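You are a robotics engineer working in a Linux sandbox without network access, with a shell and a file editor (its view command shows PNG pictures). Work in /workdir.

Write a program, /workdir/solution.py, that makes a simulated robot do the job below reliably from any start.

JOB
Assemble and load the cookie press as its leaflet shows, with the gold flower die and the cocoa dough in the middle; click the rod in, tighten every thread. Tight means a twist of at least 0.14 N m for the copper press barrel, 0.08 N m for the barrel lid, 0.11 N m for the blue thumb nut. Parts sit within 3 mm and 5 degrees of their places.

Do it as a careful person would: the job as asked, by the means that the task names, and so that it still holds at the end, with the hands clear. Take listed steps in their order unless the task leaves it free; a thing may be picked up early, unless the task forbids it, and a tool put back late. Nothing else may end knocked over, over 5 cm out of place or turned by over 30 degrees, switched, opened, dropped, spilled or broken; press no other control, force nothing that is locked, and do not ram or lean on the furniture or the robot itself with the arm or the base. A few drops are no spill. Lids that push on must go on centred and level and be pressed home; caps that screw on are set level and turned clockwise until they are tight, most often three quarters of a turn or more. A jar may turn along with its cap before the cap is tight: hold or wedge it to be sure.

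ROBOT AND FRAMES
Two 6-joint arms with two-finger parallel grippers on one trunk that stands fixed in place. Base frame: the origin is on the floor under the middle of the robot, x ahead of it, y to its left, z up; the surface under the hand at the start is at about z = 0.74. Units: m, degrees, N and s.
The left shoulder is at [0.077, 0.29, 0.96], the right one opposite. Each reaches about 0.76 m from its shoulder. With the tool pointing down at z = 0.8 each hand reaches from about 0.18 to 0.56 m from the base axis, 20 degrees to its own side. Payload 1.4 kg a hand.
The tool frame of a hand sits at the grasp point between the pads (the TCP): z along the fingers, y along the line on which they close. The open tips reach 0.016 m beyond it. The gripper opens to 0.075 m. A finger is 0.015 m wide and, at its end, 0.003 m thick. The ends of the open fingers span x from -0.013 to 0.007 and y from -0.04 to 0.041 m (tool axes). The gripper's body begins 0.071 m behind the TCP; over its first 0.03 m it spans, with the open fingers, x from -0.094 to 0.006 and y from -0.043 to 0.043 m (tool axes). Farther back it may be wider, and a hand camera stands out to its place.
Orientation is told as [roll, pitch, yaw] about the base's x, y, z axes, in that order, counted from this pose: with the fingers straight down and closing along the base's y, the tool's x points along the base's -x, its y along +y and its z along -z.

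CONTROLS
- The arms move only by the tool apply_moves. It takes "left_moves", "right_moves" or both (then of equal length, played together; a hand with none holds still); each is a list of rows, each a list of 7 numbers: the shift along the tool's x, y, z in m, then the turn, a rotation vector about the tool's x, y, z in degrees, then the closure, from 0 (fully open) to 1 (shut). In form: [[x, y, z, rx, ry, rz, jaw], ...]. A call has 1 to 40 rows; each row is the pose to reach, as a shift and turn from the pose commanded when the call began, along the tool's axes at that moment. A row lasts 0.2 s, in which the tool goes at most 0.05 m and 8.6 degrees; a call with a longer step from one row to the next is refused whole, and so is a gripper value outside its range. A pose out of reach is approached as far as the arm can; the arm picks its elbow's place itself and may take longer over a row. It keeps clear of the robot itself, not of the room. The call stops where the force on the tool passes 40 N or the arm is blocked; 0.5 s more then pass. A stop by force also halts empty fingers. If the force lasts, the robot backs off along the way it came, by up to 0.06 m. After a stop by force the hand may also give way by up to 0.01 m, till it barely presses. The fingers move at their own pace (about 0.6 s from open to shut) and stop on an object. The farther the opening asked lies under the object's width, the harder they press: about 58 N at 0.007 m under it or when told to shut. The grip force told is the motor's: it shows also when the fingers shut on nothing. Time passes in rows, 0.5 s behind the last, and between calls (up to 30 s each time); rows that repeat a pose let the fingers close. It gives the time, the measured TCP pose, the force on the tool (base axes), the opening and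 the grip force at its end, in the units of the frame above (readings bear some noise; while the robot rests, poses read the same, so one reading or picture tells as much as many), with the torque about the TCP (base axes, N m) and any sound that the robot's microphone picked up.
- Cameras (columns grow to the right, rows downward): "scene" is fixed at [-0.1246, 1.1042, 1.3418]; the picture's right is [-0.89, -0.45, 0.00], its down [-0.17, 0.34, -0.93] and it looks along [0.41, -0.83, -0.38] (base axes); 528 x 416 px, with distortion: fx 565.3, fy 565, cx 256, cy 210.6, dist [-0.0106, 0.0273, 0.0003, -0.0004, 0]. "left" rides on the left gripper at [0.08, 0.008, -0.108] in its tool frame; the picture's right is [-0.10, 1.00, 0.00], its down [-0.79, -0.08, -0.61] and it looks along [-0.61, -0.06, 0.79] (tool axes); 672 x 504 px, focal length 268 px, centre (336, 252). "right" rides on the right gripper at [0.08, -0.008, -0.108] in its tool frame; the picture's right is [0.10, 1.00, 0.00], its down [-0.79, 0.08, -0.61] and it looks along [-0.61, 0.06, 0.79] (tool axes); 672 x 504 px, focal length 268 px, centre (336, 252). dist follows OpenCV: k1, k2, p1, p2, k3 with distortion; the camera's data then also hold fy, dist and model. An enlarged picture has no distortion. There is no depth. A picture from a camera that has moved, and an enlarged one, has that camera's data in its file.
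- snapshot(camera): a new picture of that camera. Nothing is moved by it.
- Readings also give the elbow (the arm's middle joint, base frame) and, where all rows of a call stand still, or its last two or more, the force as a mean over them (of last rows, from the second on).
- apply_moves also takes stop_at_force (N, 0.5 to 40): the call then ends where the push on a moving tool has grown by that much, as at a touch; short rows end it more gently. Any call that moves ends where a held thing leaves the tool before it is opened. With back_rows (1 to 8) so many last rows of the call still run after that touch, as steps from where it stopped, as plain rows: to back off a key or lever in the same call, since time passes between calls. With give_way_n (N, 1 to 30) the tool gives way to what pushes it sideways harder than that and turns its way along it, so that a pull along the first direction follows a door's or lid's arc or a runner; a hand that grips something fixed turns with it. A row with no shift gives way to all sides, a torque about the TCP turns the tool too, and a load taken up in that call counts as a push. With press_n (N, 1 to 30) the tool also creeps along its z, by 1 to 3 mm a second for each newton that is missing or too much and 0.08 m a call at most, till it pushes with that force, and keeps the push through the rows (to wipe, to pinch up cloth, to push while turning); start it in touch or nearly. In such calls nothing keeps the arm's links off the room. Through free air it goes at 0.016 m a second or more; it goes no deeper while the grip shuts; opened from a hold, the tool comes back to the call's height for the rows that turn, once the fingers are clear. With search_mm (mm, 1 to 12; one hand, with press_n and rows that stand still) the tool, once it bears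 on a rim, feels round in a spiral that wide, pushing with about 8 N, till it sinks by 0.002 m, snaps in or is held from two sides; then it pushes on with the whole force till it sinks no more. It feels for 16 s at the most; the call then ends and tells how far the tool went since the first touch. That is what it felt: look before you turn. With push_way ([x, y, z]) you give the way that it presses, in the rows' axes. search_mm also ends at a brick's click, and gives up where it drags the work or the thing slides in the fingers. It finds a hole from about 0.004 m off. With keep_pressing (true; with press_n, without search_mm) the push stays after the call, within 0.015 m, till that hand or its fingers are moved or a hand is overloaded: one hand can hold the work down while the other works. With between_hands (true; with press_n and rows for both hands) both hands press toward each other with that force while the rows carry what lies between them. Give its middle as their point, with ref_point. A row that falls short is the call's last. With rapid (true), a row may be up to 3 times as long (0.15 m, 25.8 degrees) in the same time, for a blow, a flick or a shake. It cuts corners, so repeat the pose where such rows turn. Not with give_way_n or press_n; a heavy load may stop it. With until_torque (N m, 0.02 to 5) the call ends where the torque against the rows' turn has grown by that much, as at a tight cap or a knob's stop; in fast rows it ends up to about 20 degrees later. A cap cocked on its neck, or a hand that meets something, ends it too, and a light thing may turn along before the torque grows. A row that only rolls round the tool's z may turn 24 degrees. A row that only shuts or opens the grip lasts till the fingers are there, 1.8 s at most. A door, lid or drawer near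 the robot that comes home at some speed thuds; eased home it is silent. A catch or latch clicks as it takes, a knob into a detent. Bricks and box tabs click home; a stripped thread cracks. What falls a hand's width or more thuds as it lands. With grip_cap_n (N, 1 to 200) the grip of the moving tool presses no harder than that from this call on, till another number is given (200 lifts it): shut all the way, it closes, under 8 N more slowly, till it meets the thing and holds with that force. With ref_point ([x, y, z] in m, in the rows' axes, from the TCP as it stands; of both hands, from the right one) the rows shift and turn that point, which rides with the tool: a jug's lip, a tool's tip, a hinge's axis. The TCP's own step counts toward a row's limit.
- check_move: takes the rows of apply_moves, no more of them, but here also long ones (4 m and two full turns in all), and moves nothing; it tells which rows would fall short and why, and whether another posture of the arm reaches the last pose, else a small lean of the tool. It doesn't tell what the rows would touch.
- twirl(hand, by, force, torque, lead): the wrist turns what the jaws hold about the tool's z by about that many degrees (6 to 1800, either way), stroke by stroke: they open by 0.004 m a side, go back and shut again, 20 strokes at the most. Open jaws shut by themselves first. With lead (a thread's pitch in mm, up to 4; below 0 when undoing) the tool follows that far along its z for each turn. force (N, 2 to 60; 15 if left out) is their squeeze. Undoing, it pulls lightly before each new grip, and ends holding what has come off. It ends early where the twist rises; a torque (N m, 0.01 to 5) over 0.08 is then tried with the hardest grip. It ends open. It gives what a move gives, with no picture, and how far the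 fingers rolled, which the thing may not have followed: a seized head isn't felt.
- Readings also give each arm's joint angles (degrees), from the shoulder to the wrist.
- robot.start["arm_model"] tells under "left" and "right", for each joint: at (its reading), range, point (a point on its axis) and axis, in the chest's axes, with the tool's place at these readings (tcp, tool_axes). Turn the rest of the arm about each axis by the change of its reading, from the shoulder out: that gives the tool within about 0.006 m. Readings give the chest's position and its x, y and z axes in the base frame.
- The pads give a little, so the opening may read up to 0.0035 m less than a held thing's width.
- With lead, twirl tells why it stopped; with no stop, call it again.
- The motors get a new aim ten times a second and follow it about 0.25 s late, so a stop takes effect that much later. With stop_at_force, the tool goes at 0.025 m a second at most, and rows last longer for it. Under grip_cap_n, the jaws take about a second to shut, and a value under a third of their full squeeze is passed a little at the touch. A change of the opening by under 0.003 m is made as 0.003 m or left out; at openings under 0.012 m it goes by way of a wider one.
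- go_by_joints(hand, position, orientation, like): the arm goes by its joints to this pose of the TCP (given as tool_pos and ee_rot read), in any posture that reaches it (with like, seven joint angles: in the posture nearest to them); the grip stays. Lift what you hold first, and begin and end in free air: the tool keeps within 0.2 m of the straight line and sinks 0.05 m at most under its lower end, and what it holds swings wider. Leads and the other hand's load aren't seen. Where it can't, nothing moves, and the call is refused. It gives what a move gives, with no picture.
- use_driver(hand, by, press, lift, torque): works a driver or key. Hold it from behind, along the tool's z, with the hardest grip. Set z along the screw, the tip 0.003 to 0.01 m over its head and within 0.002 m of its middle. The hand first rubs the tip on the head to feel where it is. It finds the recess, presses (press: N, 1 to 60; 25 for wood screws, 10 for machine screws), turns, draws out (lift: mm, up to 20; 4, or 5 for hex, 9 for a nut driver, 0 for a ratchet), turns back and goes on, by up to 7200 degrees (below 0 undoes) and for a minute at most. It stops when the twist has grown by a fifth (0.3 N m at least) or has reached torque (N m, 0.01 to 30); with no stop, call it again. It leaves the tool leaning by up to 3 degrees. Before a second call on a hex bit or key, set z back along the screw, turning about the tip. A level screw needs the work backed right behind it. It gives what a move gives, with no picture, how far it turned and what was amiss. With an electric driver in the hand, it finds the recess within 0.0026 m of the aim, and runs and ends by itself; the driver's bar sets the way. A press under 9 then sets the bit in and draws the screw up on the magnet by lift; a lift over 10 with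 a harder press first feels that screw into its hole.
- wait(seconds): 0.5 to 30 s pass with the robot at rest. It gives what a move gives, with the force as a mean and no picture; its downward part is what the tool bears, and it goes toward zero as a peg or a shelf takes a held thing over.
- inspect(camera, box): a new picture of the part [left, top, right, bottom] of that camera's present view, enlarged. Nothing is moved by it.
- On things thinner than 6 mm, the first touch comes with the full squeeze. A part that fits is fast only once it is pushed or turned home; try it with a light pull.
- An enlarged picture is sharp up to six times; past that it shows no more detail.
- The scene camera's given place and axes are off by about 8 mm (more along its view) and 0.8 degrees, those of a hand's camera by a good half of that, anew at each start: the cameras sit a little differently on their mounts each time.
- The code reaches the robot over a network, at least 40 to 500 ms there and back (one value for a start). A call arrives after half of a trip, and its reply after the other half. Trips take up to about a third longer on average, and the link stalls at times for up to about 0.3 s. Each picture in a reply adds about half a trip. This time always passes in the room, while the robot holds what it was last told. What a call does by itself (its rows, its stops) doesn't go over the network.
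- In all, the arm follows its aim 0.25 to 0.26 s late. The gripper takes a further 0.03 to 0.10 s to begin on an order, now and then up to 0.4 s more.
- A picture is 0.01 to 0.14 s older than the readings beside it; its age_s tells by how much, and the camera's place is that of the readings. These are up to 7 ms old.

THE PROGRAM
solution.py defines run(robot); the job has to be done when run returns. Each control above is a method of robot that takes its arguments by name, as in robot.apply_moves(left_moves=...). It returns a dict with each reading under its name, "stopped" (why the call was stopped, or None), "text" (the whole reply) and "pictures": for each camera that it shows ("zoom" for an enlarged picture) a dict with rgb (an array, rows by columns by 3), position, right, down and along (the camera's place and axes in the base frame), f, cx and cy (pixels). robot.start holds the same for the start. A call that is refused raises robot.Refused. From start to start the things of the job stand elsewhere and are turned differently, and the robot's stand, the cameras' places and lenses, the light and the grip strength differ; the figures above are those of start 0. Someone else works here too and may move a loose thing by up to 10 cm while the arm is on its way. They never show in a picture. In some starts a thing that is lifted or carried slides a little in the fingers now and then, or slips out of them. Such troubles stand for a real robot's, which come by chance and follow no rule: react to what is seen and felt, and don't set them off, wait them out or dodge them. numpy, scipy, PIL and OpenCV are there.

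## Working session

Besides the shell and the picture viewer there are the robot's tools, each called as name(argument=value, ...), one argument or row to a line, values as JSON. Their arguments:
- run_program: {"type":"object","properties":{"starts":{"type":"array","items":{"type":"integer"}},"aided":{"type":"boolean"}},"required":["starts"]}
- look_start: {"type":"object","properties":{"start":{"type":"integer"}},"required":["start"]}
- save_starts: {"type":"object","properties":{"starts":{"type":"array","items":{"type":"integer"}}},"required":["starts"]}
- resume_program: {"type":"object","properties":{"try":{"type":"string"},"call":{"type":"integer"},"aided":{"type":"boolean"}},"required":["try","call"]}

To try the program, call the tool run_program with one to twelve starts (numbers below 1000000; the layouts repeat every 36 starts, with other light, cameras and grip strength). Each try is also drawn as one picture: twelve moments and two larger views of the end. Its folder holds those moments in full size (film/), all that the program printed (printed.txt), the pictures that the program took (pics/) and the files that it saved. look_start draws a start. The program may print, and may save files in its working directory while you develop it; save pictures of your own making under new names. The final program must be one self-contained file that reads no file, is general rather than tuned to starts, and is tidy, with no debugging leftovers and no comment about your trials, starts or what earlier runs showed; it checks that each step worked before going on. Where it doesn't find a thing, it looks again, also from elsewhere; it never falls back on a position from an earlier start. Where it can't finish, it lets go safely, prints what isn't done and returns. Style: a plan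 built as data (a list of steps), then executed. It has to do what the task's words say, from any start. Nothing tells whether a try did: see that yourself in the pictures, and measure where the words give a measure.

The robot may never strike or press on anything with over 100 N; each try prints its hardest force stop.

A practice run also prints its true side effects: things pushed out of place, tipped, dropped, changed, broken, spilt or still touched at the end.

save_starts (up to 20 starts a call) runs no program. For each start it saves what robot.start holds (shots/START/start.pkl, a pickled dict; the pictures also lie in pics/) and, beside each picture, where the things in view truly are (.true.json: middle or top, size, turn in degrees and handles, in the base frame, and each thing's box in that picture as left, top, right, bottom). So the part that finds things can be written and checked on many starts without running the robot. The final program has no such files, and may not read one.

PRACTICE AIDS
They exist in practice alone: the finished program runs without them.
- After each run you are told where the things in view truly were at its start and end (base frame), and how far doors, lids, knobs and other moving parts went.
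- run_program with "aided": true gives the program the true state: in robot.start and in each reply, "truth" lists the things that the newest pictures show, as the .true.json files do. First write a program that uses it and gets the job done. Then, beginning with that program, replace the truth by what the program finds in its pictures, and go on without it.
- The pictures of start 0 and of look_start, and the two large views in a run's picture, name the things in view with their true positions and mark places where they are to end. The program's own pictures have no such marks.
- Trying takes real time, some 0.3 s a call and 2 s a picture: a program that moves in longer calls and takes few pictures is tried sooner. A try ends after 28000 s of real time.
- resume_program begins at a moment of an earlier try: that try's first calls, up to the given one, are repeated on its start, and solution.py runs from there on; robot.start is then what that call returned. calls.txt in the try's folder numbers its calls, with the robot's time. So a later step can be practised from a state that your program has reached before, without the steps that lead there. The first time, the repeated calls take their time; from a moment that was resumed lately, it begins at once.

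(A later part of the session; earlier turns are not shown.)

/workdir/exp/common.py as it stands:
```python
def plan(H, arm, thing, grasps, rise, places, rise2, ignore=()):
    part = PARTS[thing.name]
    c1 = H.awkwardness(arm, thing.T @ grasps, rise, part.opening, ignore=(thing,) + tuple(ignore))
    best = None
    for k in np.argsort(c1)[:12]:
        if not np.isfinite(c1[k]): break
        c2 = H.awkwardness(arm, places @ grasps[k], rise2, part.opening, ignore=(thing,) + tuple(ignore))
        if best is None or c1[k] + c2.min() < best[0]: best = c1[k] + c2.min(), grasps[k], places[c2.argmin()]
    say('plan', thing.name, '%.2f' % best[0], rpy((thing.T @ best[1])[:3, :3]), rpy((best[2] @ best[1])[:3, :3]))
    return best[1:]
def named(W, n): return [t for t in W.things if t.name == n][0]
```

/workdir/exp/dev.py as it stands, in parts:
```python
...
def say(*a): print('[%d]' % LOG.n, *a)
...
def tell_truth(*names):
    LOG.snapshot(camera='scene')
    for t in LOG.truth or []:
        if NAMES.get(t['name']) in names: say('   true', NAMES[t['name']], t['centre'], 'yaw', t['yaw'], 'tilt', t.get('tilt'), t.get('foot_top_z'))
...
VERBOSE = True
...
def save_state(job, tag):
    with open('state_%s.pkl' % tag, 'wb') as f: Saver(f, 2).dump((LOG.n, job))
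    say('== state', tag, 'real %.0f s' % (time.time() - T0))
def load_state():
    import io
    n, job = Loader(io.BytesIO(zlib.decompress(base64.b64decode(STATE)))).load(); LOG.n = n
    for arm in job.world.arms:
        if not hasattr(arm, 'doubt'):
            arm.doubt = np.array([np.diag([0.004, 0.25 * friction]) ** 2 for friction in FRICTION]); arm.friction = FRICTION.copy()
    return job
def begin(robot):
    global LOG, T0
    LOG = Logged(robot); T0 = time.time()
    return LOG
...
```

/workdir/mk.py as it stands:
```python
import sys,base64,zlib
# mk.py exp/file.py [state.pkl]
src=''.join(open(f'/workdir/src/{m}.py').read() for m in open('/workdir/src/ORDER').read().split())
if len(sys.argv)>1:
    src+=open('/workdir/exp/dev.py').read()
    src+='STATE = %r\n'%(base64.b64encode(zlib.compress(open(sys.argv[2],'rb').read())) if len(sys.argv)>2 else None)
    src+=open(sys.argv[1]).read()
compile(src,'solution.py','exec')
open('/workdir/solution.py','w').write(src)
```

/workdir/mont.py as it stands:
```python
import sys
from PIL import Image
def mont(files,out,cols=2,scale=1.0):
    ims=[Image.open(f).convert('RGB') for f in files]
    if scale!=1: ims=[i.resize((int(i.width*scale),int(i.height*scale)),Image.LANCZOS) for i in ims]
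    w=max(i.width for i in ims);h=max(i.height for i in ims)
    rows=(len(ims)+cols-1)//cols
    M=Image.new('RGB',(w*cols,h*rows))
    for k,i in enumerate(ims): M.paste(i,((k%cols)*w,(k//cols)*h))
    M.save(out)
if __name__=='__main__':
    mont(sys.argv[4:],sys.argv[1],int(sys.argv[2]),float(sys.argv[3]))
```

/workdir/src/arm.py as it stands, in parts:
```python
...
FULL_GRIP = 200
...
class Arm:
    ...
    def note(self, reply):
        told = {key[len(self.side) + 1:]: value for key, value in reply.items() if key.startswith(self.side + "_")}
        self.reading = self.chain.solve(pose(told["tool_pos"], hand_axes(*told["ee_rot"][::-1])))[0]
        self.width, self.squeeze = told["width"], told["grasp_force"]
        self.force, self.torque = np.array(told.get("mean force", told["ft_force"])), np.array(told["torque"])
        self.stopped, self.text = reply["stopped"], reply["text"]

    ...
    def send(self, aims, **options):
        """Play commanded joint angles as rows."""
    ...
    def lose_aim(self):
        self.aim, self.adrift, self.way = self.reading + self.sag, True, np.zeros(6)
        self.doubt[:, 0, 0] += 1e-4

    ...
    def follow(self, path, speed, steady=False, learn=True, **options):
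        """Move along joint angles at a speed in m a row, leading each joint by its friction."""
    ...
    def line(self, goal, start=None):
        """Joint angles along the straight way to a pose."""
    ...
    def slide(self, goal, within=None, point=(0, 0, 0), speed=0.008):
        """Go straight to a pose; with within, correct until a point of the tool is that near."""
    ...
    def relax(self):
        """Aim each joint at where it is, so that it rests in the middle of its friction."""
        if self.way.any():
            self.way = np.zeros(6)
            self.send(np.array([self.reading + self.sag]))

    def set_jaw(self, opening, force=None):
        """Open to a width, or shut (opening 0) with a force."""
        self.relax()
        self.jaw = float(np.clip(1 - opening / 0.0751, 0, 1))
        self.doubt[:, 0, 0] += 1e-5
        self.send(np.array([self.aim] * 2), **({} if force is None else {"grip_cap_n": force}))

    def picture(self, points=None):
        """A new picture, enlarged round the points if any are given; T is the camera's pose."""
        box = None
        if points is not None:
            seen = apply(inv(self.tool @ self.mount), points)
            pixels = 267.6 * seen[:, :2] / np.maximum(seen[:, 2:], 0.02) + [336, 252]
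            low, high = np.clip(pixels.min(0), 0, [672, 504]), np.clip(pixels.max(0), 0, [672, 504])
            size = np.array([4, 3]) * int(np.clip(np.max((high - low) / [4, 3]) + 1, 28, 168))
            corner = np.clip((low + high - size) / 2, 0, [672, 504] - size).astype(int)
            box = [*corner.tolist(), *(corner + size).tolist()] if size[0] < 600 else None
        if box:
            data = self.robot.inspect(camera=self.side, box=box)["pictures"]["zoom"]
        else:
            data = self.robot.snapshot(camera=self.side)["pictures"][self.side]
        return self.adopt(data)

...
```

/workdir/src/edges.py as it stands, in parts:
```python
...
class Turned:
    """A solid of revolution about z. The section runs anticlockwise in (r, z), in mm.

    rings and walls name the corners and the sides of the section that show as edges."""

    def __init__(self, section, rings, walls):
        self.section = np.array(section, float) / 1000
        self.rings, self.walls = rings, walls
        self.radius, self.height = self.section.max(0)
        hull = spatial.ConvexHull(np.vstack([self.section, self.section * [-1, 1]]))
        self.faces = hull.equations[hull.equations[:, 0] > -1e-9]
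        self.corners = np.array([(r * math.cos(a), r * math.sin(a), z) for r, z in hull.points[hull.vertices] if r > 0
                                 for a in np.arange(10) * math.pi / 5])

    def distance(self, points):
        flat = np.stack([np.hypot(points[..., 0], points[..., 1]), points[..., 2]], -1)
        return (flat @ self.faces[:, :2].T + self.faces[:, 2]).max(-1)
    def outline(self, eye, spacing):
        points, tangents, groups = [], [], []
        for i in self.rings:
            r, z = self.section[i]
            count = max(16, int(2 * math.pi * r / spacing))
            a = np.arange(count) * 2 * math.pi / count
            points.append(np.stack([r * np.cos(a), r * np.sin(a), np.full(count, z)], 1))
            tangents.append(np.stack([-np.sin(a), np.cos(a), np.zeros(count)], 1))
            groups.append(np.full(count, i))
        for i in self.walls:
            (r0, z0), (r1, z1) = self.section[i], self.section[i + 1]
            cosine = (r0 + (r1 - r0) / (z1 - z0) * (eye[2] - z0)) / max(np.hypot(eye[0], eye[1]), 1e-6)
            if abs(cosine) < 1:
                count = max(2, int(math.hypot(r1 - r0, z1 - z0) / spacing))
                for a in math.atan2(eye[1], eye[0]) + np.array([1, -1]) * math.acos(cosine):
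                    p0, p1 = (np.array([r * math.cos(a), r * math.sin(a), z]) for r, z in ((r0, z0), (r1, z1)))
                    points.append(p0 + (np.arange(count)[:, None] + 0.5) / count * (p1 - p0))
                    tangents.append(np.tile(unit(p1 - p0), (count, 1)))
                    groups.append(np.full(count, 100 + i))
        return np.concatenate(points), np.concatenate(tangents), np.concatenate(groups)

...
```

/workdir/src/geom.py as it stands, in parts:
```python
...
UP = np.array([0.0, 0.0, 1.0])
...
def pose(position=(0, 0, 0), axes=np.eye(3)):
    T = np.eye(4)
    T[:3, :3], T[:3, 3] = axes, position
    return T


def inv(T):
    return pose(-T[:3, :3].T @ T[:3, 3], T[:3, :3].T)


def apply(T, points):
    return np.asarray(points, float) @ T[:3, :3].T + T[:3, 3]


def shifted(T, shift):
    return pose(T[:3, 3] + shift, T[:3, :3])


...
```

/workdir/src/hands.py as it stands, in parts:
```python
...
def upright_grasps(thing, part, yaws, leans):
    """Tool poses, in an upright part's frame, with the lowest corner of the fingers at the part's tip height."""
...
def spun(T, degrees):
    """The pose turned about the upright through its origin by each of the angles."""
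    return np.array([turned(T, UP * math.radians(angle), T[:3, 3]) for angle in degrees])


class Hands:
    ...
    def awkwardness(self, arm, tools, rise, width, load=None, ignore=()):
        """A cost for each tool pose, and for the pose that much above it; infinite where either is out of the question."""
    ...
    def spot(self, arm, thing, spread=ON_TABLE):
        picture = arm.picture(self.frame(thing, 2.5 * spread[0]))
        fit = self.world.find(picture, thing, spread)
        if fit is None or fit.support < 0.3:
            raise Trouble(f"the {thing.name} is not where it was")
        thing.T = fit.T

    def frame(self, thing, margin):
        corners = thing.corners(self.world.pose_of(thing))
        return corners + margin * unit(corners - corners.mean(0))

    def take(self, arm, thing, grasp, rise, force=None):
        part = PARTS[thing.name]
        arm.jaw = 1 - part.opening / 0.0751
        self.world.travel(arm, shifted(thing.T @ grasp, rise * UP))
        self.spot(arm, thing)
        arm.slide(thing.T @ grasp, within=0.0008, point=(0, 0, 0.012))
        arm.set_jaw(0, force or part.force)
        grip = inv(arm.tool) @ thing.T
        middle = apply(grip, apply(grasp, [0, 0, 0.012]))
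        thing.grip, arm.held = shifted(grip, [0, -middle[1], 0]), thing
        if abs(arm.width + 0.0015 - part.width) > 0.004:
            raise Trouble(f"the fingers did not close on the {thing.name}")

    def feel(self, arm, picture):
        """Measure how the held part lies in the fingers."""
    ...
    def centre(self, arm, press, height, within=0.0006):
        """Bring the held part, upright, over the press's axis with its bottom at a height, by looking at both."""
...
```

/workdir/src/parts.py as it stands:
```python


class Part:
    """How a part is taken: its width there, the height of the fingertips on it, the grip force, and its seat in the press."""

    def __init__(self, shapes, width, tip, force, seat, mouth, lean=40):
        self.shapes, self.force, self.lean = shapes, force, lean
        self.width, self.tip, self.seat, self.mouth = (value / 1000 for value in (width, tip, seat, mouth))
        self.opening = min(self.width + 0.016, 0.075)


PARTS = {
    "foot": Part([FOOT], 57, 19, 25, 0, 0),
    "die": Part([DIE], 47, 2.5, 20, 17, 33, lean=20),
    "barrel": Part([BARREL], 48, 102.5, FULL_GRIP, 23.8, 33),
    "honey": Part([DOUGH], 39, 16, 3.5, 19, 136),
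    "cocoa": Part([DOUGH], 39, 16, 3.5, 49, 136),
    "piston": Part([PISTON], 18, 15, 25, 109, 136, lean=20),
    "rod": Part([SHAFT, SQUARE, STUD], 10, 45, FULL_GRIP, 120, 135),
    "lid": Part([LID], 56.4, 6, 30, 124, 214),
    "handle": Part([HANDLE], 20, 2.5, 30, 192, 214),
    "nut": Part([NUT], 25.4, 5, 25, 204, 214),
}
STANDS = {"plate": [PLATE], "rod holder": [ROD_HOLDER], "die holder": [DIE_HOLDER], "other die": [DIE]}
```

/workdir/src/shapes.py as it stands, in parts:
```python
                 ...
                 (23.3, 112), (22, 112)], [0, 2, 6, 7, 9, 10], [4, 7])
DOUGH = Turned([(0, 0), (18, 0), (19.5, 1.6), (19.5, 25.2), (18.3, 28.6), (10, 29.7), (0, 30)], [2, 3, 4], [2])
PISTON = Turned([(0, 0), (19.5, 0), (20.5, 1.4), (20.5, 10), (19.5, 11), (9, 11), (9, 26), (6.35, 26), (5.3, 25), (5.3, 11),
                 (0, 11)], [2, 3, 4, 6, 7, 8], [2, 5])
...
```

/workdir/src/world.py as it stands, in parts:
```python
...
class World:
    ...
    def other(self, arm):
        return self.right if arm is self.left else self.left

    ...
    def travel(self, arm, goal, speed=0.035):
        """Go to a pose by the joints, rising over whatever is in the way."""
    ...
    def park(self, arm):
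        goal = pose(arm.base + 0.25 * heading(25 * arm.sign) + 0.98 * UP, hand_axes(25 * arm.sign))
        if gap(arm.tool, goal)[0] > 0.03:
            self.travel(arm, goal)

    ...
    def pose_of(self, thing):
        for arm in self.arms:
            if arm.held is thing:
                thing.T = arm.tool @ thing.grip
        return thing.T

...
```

```bash
cd /workdir && for r in 022 023 024 025 026 027; do echo == $r; ls runs/${r}_start0 | head -5 | tr '\n' ' '; echo; head -c 1800 runs/${r}_start0/printed.txt; done; cat exp/m8.py | tail -14; tail -5 runs/026_start0/calls.txt | cut -c1-300
```

```text
== 022
calls.txt film film.png pics printed.txt 
54.4 {'grip_cap_n': 3.5} 402.6 0.0544 0.1 [0.4011, -0.0915, 0.7784] []
48 {} 403.9 0.0485 0.1 [0.3998, -0.0901, 0.7751] []
44.5 {} 404.9 0.0444 0.1 [0.3994, -0.0896, 0.7751] []
41.5 {} 406.5 0.0403 0.0 [0.4, -0.0899, 0.775] []
38.4 {} 408.3 0.0363 0.1 [0.3997, -0.0894, 0.7774] ['heard: crash']
35.3 {} 409.6 0.0352 0.0 [0.4003, -0.0899, 0.7761] []
32.2 {} 410.9 0.0311 0.1 [0.4009, -0.0907, 0.7802] []
== 023
calls.txt film film.png printed.txt solution.py 
54.4 {'grip_cap_n': 200} 402.6 0.0544 0.1 [0.4011, -0.0915, 0.7784] []
48 {} 403.9 0.0474 0.1 [0.3999, -0.0901, 0.7757] []
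44.5 {} 404.9 0.0444 0.1 [0.3993, -0.0894, 0.7755] []
41.4 {} 406.0 0.0414 0.0 [0.4012, -0.0914, 0.7829] []
45 {} 407.0 0.0444 0.1 [0.4005, -0.0905, 0.7782] []
40.5 {} 408.5 0.0403 0.1 [0.4007, -0.0905, 0.7782] []
45 {} 409.6 0.0444 0.0 [0.4003, -0.0908, 0.7782] []
40 {} 410.6 0.0403 0.0 [0.4005, -0.0906, 0.7782] []
45 {} 411.7 0.0444 0.1 [0.4007, -0.0906, 0.7783] []
39.5 {} 412.7 0.0392 0.0 [0.4004, -0.0908, 0.7783] []
45 {} 413.8 0.0444 0.1 [0.4006, -0.0907, 0.7784] []
39 {} 415.0 0.0389 1.8 [0.4006, -0.0907, 0.7784] []
45 {} 416.3 0.0448 0.0 [0.4007, -0.0907, 0.7785] []
38.5 {} 422.2 0.0389 0.5 [0.4004, -0.091, 0.7786] []
45 {} 423.2 0.0448 0.1 [0.4005, -0.0909, 0.7786] []
38 {} 424.5 0.0385 3.2 [0.4005, -0.0909, 0.7787] []
45 {} 425.5 0.0444 0.0 [0.4005, -0.0909, 0.7787] []
37.5 {} 426.8 0.0385 5.1 [0.4005, -0.0909, 0.7787] []
45 {} 428.0 0.0455 0.1 [0.4007, -0.0907, 0.7788] []
37 {} 429.1 0.0355 0.0 [0.4007, -0.0907, 0.7788] ['heard: crash']
== 024
calls.txt film film.png printed.txt solution.py 
200 45 38.6 ['44.4>38.9/1.7', '44.8>38.9/0.7', '44.8>38.9/0.7', '45.1>39.2/0.0'] CRASH
== 025
calls.txt film film.png printed.txt solution.py 
air 1 0.9:50.0/0.1 2.0:32.6/0.0 3.2:17.0/0.0 4.3:0.0/11.2 5.2:0.0/11.4
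air 2 1.4:43.7/0.2 2.5:25.5/0.0 3.7:5.6/0.0 4.8:0.0/17.8 5.7:0.0/17.6
air 3.5 0.9:50.3/0.0 2.1:32.6/0.1 3.2:14.4/0.1 4.3:0.0/0.1 5.2:0.0/0.1
air 7 0.9:50.0/0.1 2.0:32.2/0.0 3.2:17.0/0.1 4.3:0.0/8.8 5.2:0.0/8.6
1 39.6 0 ['39.2>0.0/1.1(3.1s)'] CRASH False
== 026
calls.txt film film.png pics printed.txt 
200 45 38.6 38.6
    45.1 45.1 45.1 45.1 45.1 45.1 45.1 45.1 45.1 45.1 45.1 45.1
    38.9 38.9 38.9 38.9 38.9 38.9 38.9 38.9 38.9 38.9 38.9 38.9
    45.1 45.1 45.1 45.1 45.1 45.1 45.1 45.1 45.1 45.1 45.1 45.1
    38.9 38.9 38.9 38.9 38.9 38.9 38.9 38.9 38.9 38.9 38.9 38.9
    1.1 1.1 1.1 1.5 1.0 0.8 1.0 1.0 1.0 1.0 1.1 1.1
200 42 38.6 38.6
    42.2 42.2 42.2 42.2 42.2 42.2 42.2 42.2 42.2 42.2 42.2 42.2
    38.9 38.9 38.9 38.9 38.9 38.9 38.9 38.9 38.9 38.9 38.9 38.9
    42.2 42.2 42.2 42.2 42.2 42.2 42.2 42.2 42.2 42.2 42.2 42.2
    38.9 38.9 38.9 38.9 38.9 38.9 38.9 38.9 38.9 38.9 38.9 38.9
    1.4 1.3 1.3 1.4 0.9 1.3 1.4 1.4 0.8 1.3 1.4 1.3
200 55 38.6 38.6
    55.1 55.1 55.1 55.1 55.1 55.1 55.1 55.1
    38.9 38.9 38.9 38.9 38.9 38.9 38.9 38.9
    55.1 55.1 55.1 55.1 55.1 55.1 55.1 55.1
    38.9 38.9 38.9 38.9 38.9 38.9 38.9 38.9
    1.0 1.1 1.1 1.1 1.1 1.1 1.1 1.1
2 45 38.6 38.6
    45.1 45.1 45.1 45.1 45.1 45.1 45.1 45.1 45.1 45.1 45.1 45.1
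    38.1 38.1 38.1 38.9 38.1 38.1 38.1 38.9 38.9 38.9 38.1 38.1
    45.1 45.1 45.1 45.1 45.1 45.1 45.1 45.1 45.1 45.1 45.1 45.1
    38.9 38.1 38.9 38.1 38.1 38.9 38.9 38.1 38.1 38.9 38.9 38.1
    0.8 1.0 1.1 1.1 1.3 1.1 1.1 1.2 1.0 1.0 1.0 1.1
200 45 39.6 37.0
    45.1 45.1 45.1 45.1 45.1 45.1 45.1 45.1 45.1 45.1 45.1 45.1 45.1 45.1
    40.0 38.9 38.9 38.9 38.9 38.9 38.1 38.1 38.1 38.1 38.1 37.0 37.0 37.0
    45.1 45.1 45.1 45.1 45.1 45.1 45.1 45.1 45.1 45.1 45.1 45.1 45.1 45.1
    40.0 38.9 38.9 38.9 38.9 38.9 38.1 38.1 38.1 38.1 38.1 37.0 37.0 37.0
    1.2 1.1 1.1 1.1 1.1 1.0 1.0 1.0 1.0 1.1 1.1 1.3 1.1 1.1
2 45 39.6 37.0
    45.1 45.1 45.1 45.1 45.1 45.1 45.1 45.1 45.1 45.1 45.1 45.1 45.1 45.1
    38.9 38.1 38.9 38.9 38.1 38.1 38.1 38.1 38.1 38.1 38.1 35.9 35.2 35.2
    45.1 45.1 45.1 45.1 45.1 45.1 45.1 45.1 45.1 45.1 45.1 45.== 027
calls.txt film film.png printed.txt solution.py 
406:-0.4,1.1,0.3  407:-0.9,1.4,1.0  409:-0.4,1.4,0.9  410:-0.3,1.4,0.6  411:-0.3,1.4,0.6  412:-0.2,1.5,0.6  414:-0.2,1.5,0.6  415:-0.2,1.5,0.6  416:-0.2,1.5,0.6  417:-0.2,1.5,0.6  419:-0.2,1.4,0.6  420:-0.2,1.4,0.6  421:-0.2,1.4,0.6  422:-0.2,1.4,0.6  424:-0.2,1.4,0.6  425:-0.2,1.4,0.6  426:-0.2,1.4,0.6  427:-0.2,1.4,0.6  428:-0.2,1.4,0.6  430:-0.2,1.4,0.6
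433:1.4,-0.2,5.8  434:1.4,-0.2,5.7  435:1.4,-0.1,5.7  436:1.4,-0.1,5.7  437:1.3,-0.1,5.7  438:1.3,-0.1,5.7  440:1.3,-0.1,5.6  440:1.3,-0.1,5.6  442:1.3,-0.1,5.6  443:1.3,0.0,5.6
444:0.9,0.2,6.1  445:1.8,-0.2,4.2  446:1.7,-0.4,6.5  448:1.6,-0.3,6.5  449:1.5,-0.4,6.5  450:1.5,-0.3,6.5  451:1.4,-0.4,6.5  452:2.2,-1.2,7.5  454:2.2,-1.2,7.3  455:2.2,-1.1,7.3
459:1.0,-0.6,5.2  460:1.0,-0.6,5.3  462:1.0,-0.7,5.3  464:1.0,-0.7,5.3  465:1.0,-0.7,5.3  467:1.0,-0.7,5.3  468:1.0,-0.7,5.3  470:1.0,-0.7,5.3
471:1.9,-0.7,8.2  473:1.7,-0.7,8.4  474:1.7,-0.7,8.4  475:1.7,-0.7,8.4  477:1.7,-0.7,8.4  478:1.7,-0.7,8.4  479:1.7,-0.7,8.4  480:1.7,-0.7,8.4  481:1.7,-0.7,8.4  483:1.7,-0.7,8.4
486:1.6,-0.7,8.3  487:1.5,-0.9,8.2  488:1.6,-0.8,8.3  489:1.6,-0.7,8.2  490:1.6,-0.7,8.0  491:1.5,-0.7,8.2  492:1.6,-0.7,8.1  493:1.6,-0.5,7.9  494:1.5,-0.7,8.1  495:1.5,-0.7,8.0  496:1.5,-0.6,8.0  497:1.2,-0.9,8.0  498:1.3,-0.8,8.0  499:1.4,-0.7,7.9  500:1.4,-0.6,7.9  501:1.4,-0.6,7.9
def named(W, n): return [t for t in W.things if t.name == n][0]
def run(robot):
    robot = begin(robot); H = load_state(); W = H.world; arm = W.left
    arm.set_jaw(0.066); arm.slide(shifted(arm.tool, 0.05 * UP)); arm.regain_aim()
    W.travel(arm, pose([0.40, 0.15, 0.93], hand_axes(-20)))
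    q0 = arm.reading.copy(); rng = np.random.default_rng(1); data = []
    for k in range(240):
        mode = k % 3
        way = np.where(np.abs(arm.reading - q0) > 0.015, np.sign(q0 - arm.reading), rng.choice([-1, 1], 6)) * (rng.random(6) < 0.5)
        lead = way * (FRICTION * rng.uniform(0.5, 1.5, 6) + rng.uniform(0, 0.005, 6))
        q = arm.reading.copy(); out = q + lead; back = q + way * np.maximum(np.abs(lead) - FRICTION, 0)
        arm.send(np.array([[out], [out, back], [out, out, back]][mode]))
        data.append((mode, q, lead, arm.reading.copy()))
    pickle.dump((data, arm.chain.forward(q0), q0), open('pulse.pkl', 'wb'))
156 169.1 s apply_moves
157 170.0 s apply_moves
158 170.8 s apply_moves
159 171.7 s apply_moves
160 172.6 s apply_moves
```

```bash
cd /workdir && python3 - <<'EOF'
import json,glob
for s in (0,1,2,3,7,20):
    f=glob.glob(f'shots/{s}/pics/*scene*.true.json')[0]; d=json.load(open(f))
    d=d if isinstance(d,list) else d.get('things',d)
    print(s,[(t['name'][:5],t.get('size')) for t in d if 'round' in t['name']])
EOF
cat exp/common.py > exp/m12.py && cat >> exp/m12.py <<'EOF'
def run(robot):
    robot = begin(robot); H = load_state(); W = H.world; arm = W.left; global VERBOSE; VERBOSE = False
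    thing = named(W, 'piston'); part = Part([PISTON], 41, 3, 5, 0, 0)
    G = upright_grasps(thing, part, range(0, 360, 15), (0,))
    c = H.awkwardness(arm, thing.T @ G, 0.035, 0.055, ignore=(thing,)); G = G[c.argmin()]
    arm.jaw = 1 - 55 / 75.1
    W.travel(arm, shifted(thing.T @ G, 0.035 * UP)); H.spot(arm, thing)
    arm.slide(thing.T @ G, within=0.001, point=(0, 0, 0.012)); arm.relax()
    clock = [0]; rng = np.random.default_rng(0); data = []
    def jaws(ws, **kw):
        rows = [[0, 0, 0, 0, 0, 0, 1 - w / 75.1] for w in ws]
        r = robot.apply_moves(left_moves=rows, **kw); arm.note(r); dt = r['t'] - clock[0]; clock[0] = r['t']
        return arm.width * 1000, arm.squeeze, dt
    jaws([0, 0], grip_cap_n=10); jaws([47], grip_cap_n=200)
    for k in range(260):
        w = jaws([rng.uniform(44.2, 50)])[0]
        n = round(w - rng.uniform(39.2, 40.6)); d = rng.uniform(-0.47, 0.4)
        a = jaws([w - n - d]); b = jaws([w - n - d] * 2) if k % 3 == 0 else (0, 0, 0)
        data.append((w, n, d, *a, *b))
    pickle.dump(data, open('grip.pkl', 'wb'))
EOF
python3 mk.py exp/m12.py runs/029_start0/state_free.pkl
```

```text
0 [('honey', [0.039, 0.039, 0.03]), ('cocoa', [0.039, 0.039, 0.03]), ('honey', [0.039, 0.039, 0.03])]
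1 [('honey', [0.039, 0.039, 0.03]), ('cocoa', [0.039, 0.039, 0.03]), ('honey', [0.039, 0.039, 0.03])]
2 [('honey', [0.039, 0.039, 0.03]), ('cocoa', [0.039, 0.039, 0.03]), ('honey', [0.039, 0.039, 0.03])]
3 [('honey', [0.039, 0.039, 0.03]), ('cocoa', [0.039, 0.039, 0.03]), ('honey', [0.039, 0.039, 0.03])]
7 [('honey', [0.039, 0.039, 0.03]), ('cocoa', [0.039, 0.039, 0.03]), ('honey', [0.039, 0.039, 0.03])]
20 [('honey', [0.039, 0.039, 0.03]), ('cocoa', [0.039, 0.039, 0.03]), ('honey', [0.039, 0.039, 0.03])]
```

resume_program(
  try="029_start0",
  call=198,
)

```text
start 0: the program ran to its end; ended at 1112 s after 614 calls; force stops 0; side effects: cp piston is still touched; picture: runs/033_start0/film.png
truly, at the start (base frame, m): cookie press foot middle [0.433, 0.132, 0.756], turned 97.0 degrees; flower die middle [0.393, 0.33, 0.763], turned -88.0 degrees; honey dough round middle [0.402, -0.089, 0.759], turned -92.0 degrees; cocoa dough round middle [0.342, -0.051, 0.759], turned -92.0 degrees; honey dough round middle [0.34, -0.122, 0.759], turned -92.0 degrees; press piston middle [0.25, 0.153, 0.753], turned 9.0 degrees; press handle middle [0.322, 0.085, 0.746], turned 58.0 degrees; copper press barrel middle [0.524, 0.199, 0.765], turned -90.0 degrees; piston rod middle [0.506, -0.034, 0.795], turned -83.0 degrees; barrel lid middle [0.543, 0.08, 0.751], turned -148.0 degrees; blue thumb nut middle [0.255, 0.093, 0.748], turned -69.0 degrees; dough plate middle [0.362, -0.088, 0.746], turned -92.0 degrees; star die middle [0.313, 0.327, 0.763], turned -88.0 degrees; rod holder middle [0.506, -0.034, 0.756], turned -83.0 degrees; die holder middle [0.393, 0.33, 0.75], turned -88.0 degrees; ribbon die middle [0.473, 0.334, 0.763], turned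 -88.0 degrees
truly, at the end (base frame, m): cookie press foot middle [0.347, 0.194, 0.756], turned 37.0 degrees; honey dough round middle [0.402, -0.089, 0.759], turned -92.0 degrees; cocoa dough round middle [0.342, -0.051, 0.759], turned -92.0 degrees; honey dough round middle [0.34, -0.122, 0.759], turned -92.0 degrees; press piston middle [0.249, 0.153, 0.753], turned 7.0 degrees; press handle middle [0.322, 0.085, 0.746], turned 58.0 degrees; copper press barrel middle [0.347, 0.194, 0.82], turned -165.0 degrees; piston rod middle [0.506, -0.034, 0.795], turned -83.0 degrees; barrel lid middle [0.543, 0.08, 0.751], turned -148.0 degrees; blue thumb nut middle [0.255, 0.093, 0.748], turned -69.0 degrees; star die middle [0.313, 0.327, 0.763], turned -88.0 degrees; die holder middle [0.393, 0.33, 0.75], turned -88.0 degrees; dough plate middle [0.362, -0.088, 0.746], turned -92.0 degrees; ribbon die middle [0.473, 0.334, 0.763], turned -88.0 degrees; rod holder middle [0.506, -0.034, 0.756], turned -83.0 degrees; sugar bee middle [0.495, 0.51, 0.764], turned 0.0 degrees
```

```bash
cd /workdir && cat > t17.py <<'EOF'
from dv import *
D=np.array(pickle.load(open(sys.argv[1]+'/grip.pkl','rb')))
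aim=D[:,0]-D[:,1]; ask=aim-D[:,2]
img=np.full((700,1100,3),255,np.uint8)
lo=float(sys.argv[2])
X=lambda a:int(60+(a-lo)/3*1000); Y=lambda d:int(350-d*650)
for a in np.arange(lo,lo+3,0.5): cv2.line(img,(X(a),0),(X(a),700),(220,220,220)); cv2.putText(img,'%.1f'%a,(X(a),690),0,0.5,(0,0,0))
for d in (-.4,-.2,0,.2,.4): cv2.line(img,(0,Y(d)),(1100,Y(d)),(220,220,220)); cv2.putText(img,'%.1f'%d,(0,Y(d)),0,0.5,(0,0,0))
for a,r in zip(aim,D):
    col=(255,0,0) if r[5]>3 else (200,120,0) if r[5]>1.55 else (0,0,0)
    cv2.putText(img,'%.0f'%r[4]+('>%.0f'%r[7] if abs(r[7]-r[4])>2.5 and r[6] else ''),(X(a),Y(r[2])),0,0.42,col)
Image.fromarray(img).save('v/a.png')
EOF
python3 t17.py runs/033_start0 38.5
```

```text
(no output)
```

View /workdir/v/a.png

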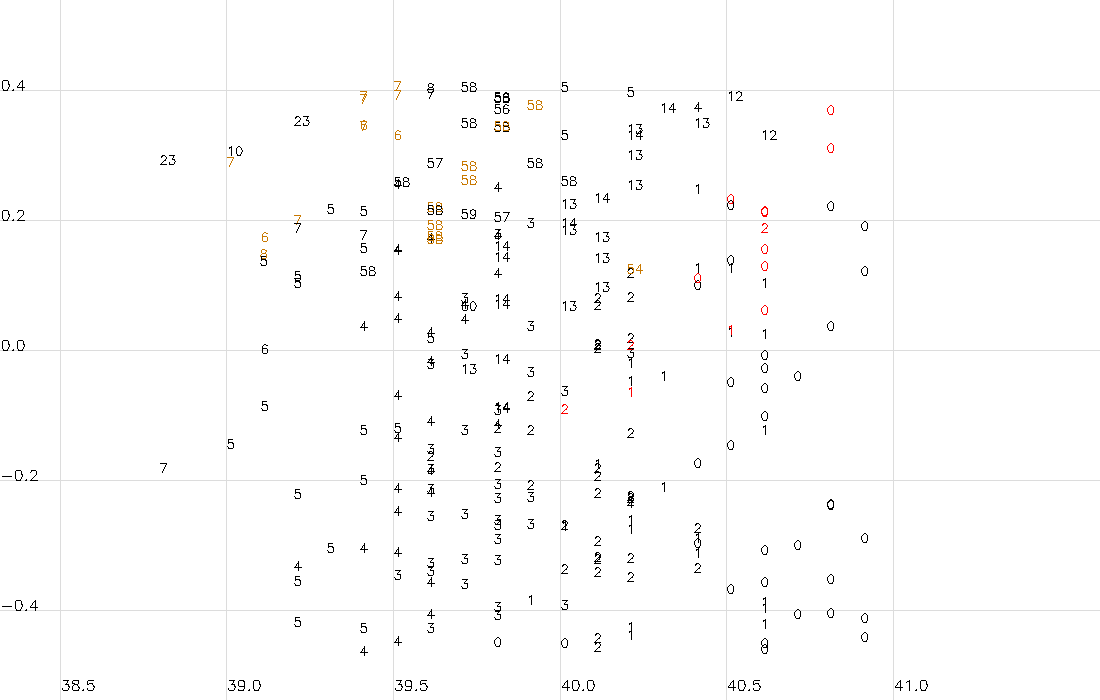

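```bash
cd /workdir
python3 - <<'EOF'
import re
p='/workdir/src/arm.py'; s=open(p).read()
s=s.replace('''    def picture(self, points=None):''','''    def pinch(self, width):
        """Hold something brittle with a few newtons, closing on it a millimetre farther at each try.

        The jaws go by whole millimetres, and squeeze hard if they end short of what was asked: so ask a little less."""
        aim = width + 0.0001
        for _ in range(3):
            self.set_jaw(width + 0.006, FULL_GRIP)
            aim = self.width - math.floor((self.width - aim + 0.001) * 1000) / 1000
            self.jaw = 1 - (aim + 0.00035) / 0.0751
            self.send(np.array([self.aim]))
            if self.squeeze > 0.9:
                return
            aim -= 0.0005

    def picture(self, points=None):''')
open(p,'w').write(s)
p='/workdir/src/hands.py'; s=open(p).read()
s=s.replace('''        arm.set_jaw(0, force or part.force)
''','''        if part.force:
            arm.set_jaw(0, force or part.force)
        else:
            arm.pinch(part.width)
''')
open(p,'w').write(s)
p='/workdir/src/parts.py'; s=open(p).read()
s=s.replace('39, 16, 3.5,','39, 16, None,').replace('102.5','103.5')
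open(p,'w').write(s)
EOF
cat exp/common.py > exp/m13.py && cat >> exp/m13.py <<'EOF'
def heard(arm): return [l for l in arm.text.split('\n') if l.startswith('heard')]
def insert(H, press, thing, arm, leans, seat, depth):
    W = H.world; part = PARTS[thing.name]; Y = range(0, 360, 15)
    W.park(W.other(arm))
    G, D = plan(H, arm, thing, upright_grasps(thing, part, Y, leans), 0.035, spun(shifted(press.T, 0.14 * UP), Y), 0.01, ignore=())
    H.take(arm, thing, G, 0.035); say('width', arm.width, arm.squeeze, heard(arm))
    arm.slide(shifted(arm.tool, 0.04 * UP)); say('width', arm.width, arm.squeeze, heard(arm)); H.feel(arm, arm.picture(H.frame(thing, 0.005)))
    W.travel(arm, shifted(D, 0.012 * UP) @ inv(thing.grip)); say('width', arm.width, arm.squeeze, heard(arm))
    save_state(H, 'over%d' % (seat * 1000))
    H.centre(arm, press, 0.142, 0.001)
    D = W.pose_of(thing); say(D[:3, 3] * 1000, press.T[:3, 3] * 1000)
    arm.follow(arm.line(pose(apply(press.T, [0, 0, 0.136 - depth]), D[:3, :3]) @ inv(thing.grip)), 0.003, learn=False)
    say('in', W.pose_of(thing)[:3, 3] * 1000, arm.force, heard(arm)); arm.picture(H.frame(thing, 0.01))
    arm.set_jaw(part.width + 0.012); say(heard(arm)); arm.held = thing.grip = None
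    arm.slide(shifted(arm.tool, 0.03 * UP)); say(heard(arm))
    W.things.remove(thing); press.body += [(s, pose([0, 0, seat])) for s in part.shapes]
    H.spot(arm, press)
def run(robot):
    robot = begin(robot); H = load_state(); W = H.world; arm = W.left
    press = named(W, 'foot')
    h = [t for t in W.things if t.name == 'honey']
    for thing, arm, seat in ((h[0], W.left, 0.019), (named(W, 'cocoa'), W.left, 0.049), (h[1], W.left, 0.079)):
        insert(H, press, thing, arm, (0, 10, 20, 30, 40), seat, 0.012)
    save_state(H, 'dough')
EOF
python3 mk.py exp/m13.py runs/029_start0/state_free.pkl
```

```text
(no output)
```

resume_program(
  try="029_start0",
  call=198,
)

```text
start 0: the program crashed; ended at 431 s after 29 calls; force stops 0; side effects: none; picture: runs/034_start0/film.png
truly, at the start (base frame, m): cookie press foot middle [0.433, 0.132, 0.756], turned 97.0 degrees; flower die middle [0.393, 0.33, 0.763], turned -88.0 degrees; honey dough round middle [0.402, -0.089, 0.759], turned -92.0 degrees; cocoa dough round middle [0.342, -0.051, 0.759], turned -92.0 degrees; honey dough round middle [0.34, -0.122, 0.759], turned -92.0 degrees; press piston middle [0.25, 0.153, 0.753], turned 9.0 degrees; press handle middle [0.322, 0.085, 0.746], turned 58.0 degrees; copper press barrel middle [0.524, 0.199, 0.765], turned -90.0 degrees; piston rod middle [0.506, -0.034, 0.795], turned -83.0 degrees; barrel lid middle [0.543, 0.08, 0.751], turned -148.0 degrees; blue thumb nut middle [0.255, 0.093, 0.748], turned -69.0 degrees; dough plate middle [0.362, -0.088, 0.746], turned -92.0 degrees; star die middle [0.313, 0.327, 0.763], turned -88.0 degrees; rod holder middle [0.506, -0.034, 0.756], turned -83.0 degrees; die holder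 middle [0.393, 0.33, 0.75], turned -88.0 degrees; ribbon die middle [0.473, 0.334, 0.763], turned -88.0 degrees
truly, at the end (base frame, m): cookie press foot middle [0.347, 0.194, 0.756], turned 37.0 degrees; cocoa dough round middle [0.392, -0.08, 0.759], turned -96.0 degrees; honey dough round middle [0.34, -0.122, 0.759], turned -92.0 degrees; press piston middle [0.25, 0.153, 0.753], turned 9.0 degrees; press handle middle [0.322, 0.085, 0.746], turned 58.0 degrees; copper press barrel middle [0.347, 0.194, 0.82], turned -165.0 degrees; piston rod middle [0.506, -0.034, 0.795], turned -83.0 degrees; barrel lid middle [0.543, 0.08, 0.751], turned -148.0 degrees; blue thumb nut middle [0.255, 0.093, 0.748], turned -69.0 degrees; dough plate middle [0.362, -0.088, 0.746], turned -92.0 degrees; rod holder middle [0.506, -0.034, 0.756], turned -83.0 degrees; star die middle [0.313, 0.327, 0.763], turned -88.0 degrees; die holder middle [0.393, 0.33, 0.75], turned -88.0 degrees; ribbon die middle [0.473, 0.334, 0.763], turned -88.0 degrees; cookie press leaflet middle [0.75, 0.137, 0.873], turned -85.0 degrees
[198] plan honey 4.02 [  0. -10. -47.] [  0.36  -9.45 -15.06]
[200]   find honey sup 0.42 seen 258 shift [-2.44 -0.34  2.23] turn [-0.05  0.15 -0.  ]
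[210] width 0.0389 2.3 []
[211] width 0.0389 1.6 []
[212]   find honey sup 0.49 seen 243 shift [ 1.13 -1.67  0.35] turn [1.65 0.45 0.03]
[212]   find honey sup 0.45 seen 244 shift [ 1.07 -1.45  0.38] turn [-0.73 -0.44  0.03]
[213] width 0.0389 2.2 []
[213] == state over19 real 19 s
[214]   find honey sup 0.56 seen 244 shift [-0.37  0.29  0.53] turn [-0.99 -0.41 -0.02]
[214]   find foot sup 0.90 seen 800 shift [ 0.63  1.08 -0.18] turn [ 0.13 -0.04 -0.  ]
[217]   find honey sup 0.57 seen 248 shift [-0.09  0.05  0.07] turn [-0.37 -0.47 -0.01]
[217]   find foot sup 0.89 seen 799 shift [-0.17  0.14 -0.  ] turn [ 0.07 -0.01 -0.  ]
[219]   find honey sup 0.57 seen 247 shift [-0.02  0.   -0.01] turn [-0.18 -0.19 -0.  ]
[219]   find foot sup 0.90 seen 800 shift [0.25 0.37 0.21] turn [-0.01 -0.03  0.  ]
[219] [353.57 187.78 883.54] [351.63 188.59 741.8 ]
[220] in [353.49 189.75 867.26] [-1.5  0.4  1.1] []
[223] []
[224] []
[225]   find foot sup 0.92 seen 889 shift [-0.3  -0.53  0.21] turn [-0.08 -0.03  0.  ]
[225] plan cocoa 3.65 [  0.   0. -47.] [  0.36   0.39 -15.  ]
[227]   find cocoa sup 0.05 seen 260 shift [ 4.94  2.6  -0.17] turn [-0.01 -0.    0.  ]
Traceback (most recent call last):
  File "solution.py", line 1144, in run
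    insert(H, press, thing, arm, (0, 10, 20, 30, 40), seat, 0.012)
    ~~~~~~^^^^^^^^^^^^^^^^^^^^^^^^^^^^^^^^^^^^^^^^^^^^^^^^^^^^^^^^
  File "solution.py", line 1127, in insert
    H.take(arm, thing, G, 0.035); say('width', arm.width, arm.squeeze, heard(arm))
    ~~~~~~^^^^^^^^^^^^^^^^^^^^^^
  File "solution.py", line 944, in take
    self.spot(arm, thing)
    ~~~~~~~~~^^^^^^^^^^^^
  File "solution.py", line 933, in spot
    raise Trouble(f"the {thing.name} is not where it was")
<run_path>.Trouble: the cocoa is not where it was
```

```bash
cd /workdir && cat runs/034_start0/printed.txt
```

```text
[198] plan honey 4.02 [  0. -10. -47.] [  0.36  -9.45 -15.06]
[200]   find honey sup 0.42 seen 258 shift [-2.44 -0.34  2.23] turn [-0.05  0.15 -0.  ]
[210] width 0.0389 2.3 []
[211] width 0.0389 1.6 []
[212]   find honey sup 0.49 seen 243 shift [ 1.13 -1.67  0.35] turn [1.65 0.45 0.03]
[212]   find honey sup 0.45 seen 244 shift [ 1.07 -1.45  0.38] turn [-0.73 -0.44  0.03]
[213] width 0.0389 2.2 []
[213] == state over19 real 19 s
[214]   find honey sup 0.56 seen 244 shift [-0.37  0.29  0.53] turn [-0.99 -0.41 -0.02]
[214]   find foot sup 0.90 seen 800 shift [ 0.63  1.08 -0.18] turn [ 0.13 -0.04 -0.  ]
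[217]   find honey sup 0.57 seen 248 shift [-0.09  0.05  0.07] turn [-0.37 -0.47 -0.01]
[217]   find foot sup 0.89 seen 799 shift [-0.17  0.14 -0.  ] turn [ 0.07 -0.01 -0.  ]
[219]   find honey sup 0.57 seen 247 shift [-0.02  0.   -0.01] turn [-0.18 -0.19 -0.  ]
[219]   find foot sup 0.90 seen 800 shift [0.25 0.37 0.21] turn [-0.01 -0.03  0.  ]
[219] [353.57 187.78 883.54] [351.63 188.59 741.8 ]
[220] in [353.49 189.75 867.26] [-1.5  0.4  1.1] []
[223] []
[224] []
[225]   find foot sup 0.92 seen 889 shift [-0.3  -0.53  0.21] turn [-0.08 -0.03  0.  ]
[225] plan cocoa 3.65 [  0.   0. -47.] [  0.36   0.39 -15.  ]
[227]   find cocoa sup 0.05 seen 260 shift [ 4.94  2.6  -0.17] turn [-0.01 -0.    0.  ]
Traceback (most recent call last):
  File "solution.py", line 1144, in run
    insert(H, press, thing, arm, (0, 10, 20, 30, 40), seat, 0.012)
    ~~~~~~^^^^^^^^^^^^^^^^^^^^^^^^^^^^^^^^^^^^^^^^^^^^^^^^^^^^^^^^
  File "solution.py", line 1127, in insert
    H.take(arm, thing, G, 0.035); say('width', arm.width, arm.squeeze, heard(arm))
    ~~~~~~^^^^^^^^^^^^^^^^^^^^^^
  File "solution.py", line 944, in take
    self.spot(arm, thing)
    ~~~~~~~~~^^^^^^^^^^^^
  File "solution.py", line 933, in spot
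    raise Trouble(f"the {thing.name} is not where it was")
<run_path>.Trouble: the cocoa is not where it was
```

```bash
cd /workdir && ls runs/034_start0 runs/034_start0/pics && python3 mont.py v/a.png 2 0.75 runs/034_start0/fit_219.jpg runs/034_start0/fit_225.jpg runs/034_start0/fit_227.jpg runs/034_start0/fit_200.jpg
```

```text
runs/034_start0:
calls.txt
film
film.png
fit_200.jpg
fit_212.jpg
fit_214.jpg
fit_217.jpg
fit_219.jpg
fit_225.jpg
fit_227.jpg
log.pkl
pics
printed.txt
solution.py
state_over19.pkl

runs/034_start0/pics:
239_zoom.json
239_zoom.png
241_zoom.json
241_zoom.png
254_zoom.json
254_zoom.png
256_zoom.json
256_zoom.png
259_zoom.json
259_zoom.png
261_zoom.json
261_zoom.png
263_zoom.json
263_zoom.png
267_zoom.json
267_zoom.png
270_zoom.json
270_zoom.png
```

View /workdir/v/a.png

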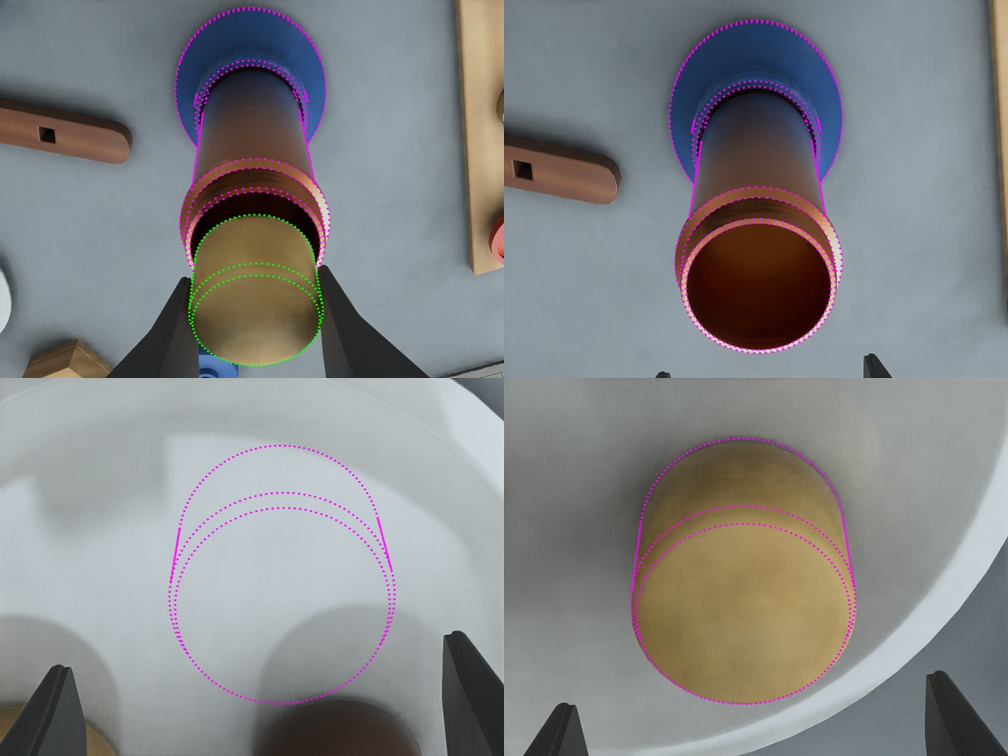

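```bash
cd /workdir && python3 - <<'EOF'
p='/workdir/src/edges.py'; s=open(p).read()
s=s.replace('''    rings and walls name the corners and the sides of the section that show as edges."""

    def __init__(self, section, rings, walls):
        self.section = np.array(section, float) / 1000
        self.rings, self.walls = rings, walls
''','''    rings and walls name the corners and the sides of the section that show as edges; soft rings show in outline only."""

    def __init__(self, section, rings, walls, soft=()):
        self.section = np.array(section, float) / 1000
        self.rings, self.walls, self.soft = list(rings) + list(soft), walls, soft
''')
s=s.replace('''            a = np.arange(count) * 2 * math.pi / count
            points.append(np.stack([r * np.cos(a), r * np.sin(a), np.full(count, z)], 1))
            tangents.append(np.stack([-np.sin(a), np.cos(a), np.zeros(count)], 1))
            groups.append(np.full(count, i))
''','''            a = np.arange(count) * 2 * math.pi / count
            if i in self.soft:
                out = eye[0] * np.cos(a) + eye[1] * np.sin(a) - r
                facing = [dz * out - dr * (eye[2] - z) for dr, dz in np.diff(self.section[i - 1:i + 2], axis=0)]
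                a = a[facing[0] * facing[1] < 0]
            points.append(np.stack([r * np.cos(a), r * np.sin(a), np.full(len(a), z)], 1))
            tangents.append(np.stack([-np.sin(a), np.cos(a), np.zeros(len(a))], 1))
            groups.append(np.full(len(a), i))
''')
open(p,'w').write(s)
p='/workdir/src/shapes.py'; s=open(p).read()
s=s.replace("(10, 29.7), (0, 30)], [2, 3, 4], [2])","(10, 29.7), (0, 30)], [], [2], soft=[1, 2, 3, 4])")
open(p,'w').write(s)
EOF
cat exp/m13.py | head -29 > exp/m14.py && tail -3 exp/m14.py && cat >> exp/m14.py <<'EOF'
def run(robot):
    robot = begin(robot); H = load_state(); W = H.world; arm = W.left
    press = named(W, 'foot'); LOG.n = 227
    arm.note(robot.wait(seconds=0.5)); arm.lose_aim(); arm.jaw = 1 - arm.width / 0.0751
    h = arm.held; W.things.remove(h); arm.held = None; press.body.append((DOUGH, pose([0, 0, 0.019])))
    c = named(W, 'cocoa'); c.T = pose([0.392, -0.083, 0.745])
    for thing, arm, seat in ((c, W.left, 0.049), (named(W, 'honey'), W.left, 0.079)):
        insert(H, press, thing, arm, (0, 10, 20, 30, 40), seat, 0.012)
    save_state(H, 'dough')
    insert(H, press, named(W, 'piston'), W.left, (0, 10), 0.109, 0.022)
    save_state(H, 'piston'); tell_truth('piston', 'honey', 'cocoa')
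EOF
python3 mk.py exp/m14.py runs/034_start0/state_over19.pkl; tail -3 runs/034_start0/calls.txt
```

```text
    W.things.remove(thing); press.body += [(s, pose([0, 0, seat])) for s in part.shapes]
    H.spot(arm, press)
def run(robot):
225 426.4 s inspect
226 430.3 s apply_moves
227 430.4 s inspectTraceback (most recent call last):
  File "/workdir/mk.py", line 8, in <module>
    compile(src,'solution.py','exec')
    ~~~~~~~^^^^^^^^^^^^^^^^^^^^^^^^^^
  File "solution.py", line 1144
    insert(H, press, thing, arm, (0, 10, 20, 30, 40), seat, 0.012)
IndentationError: expected an indented block after function definition on line 1143
```

```bash
cd /workdir && sed -i '29d' exp/m14.py && python3 mk.py exp/m14.py runs/034_start0/state_over19.pkl
```

```text
(no output)
```

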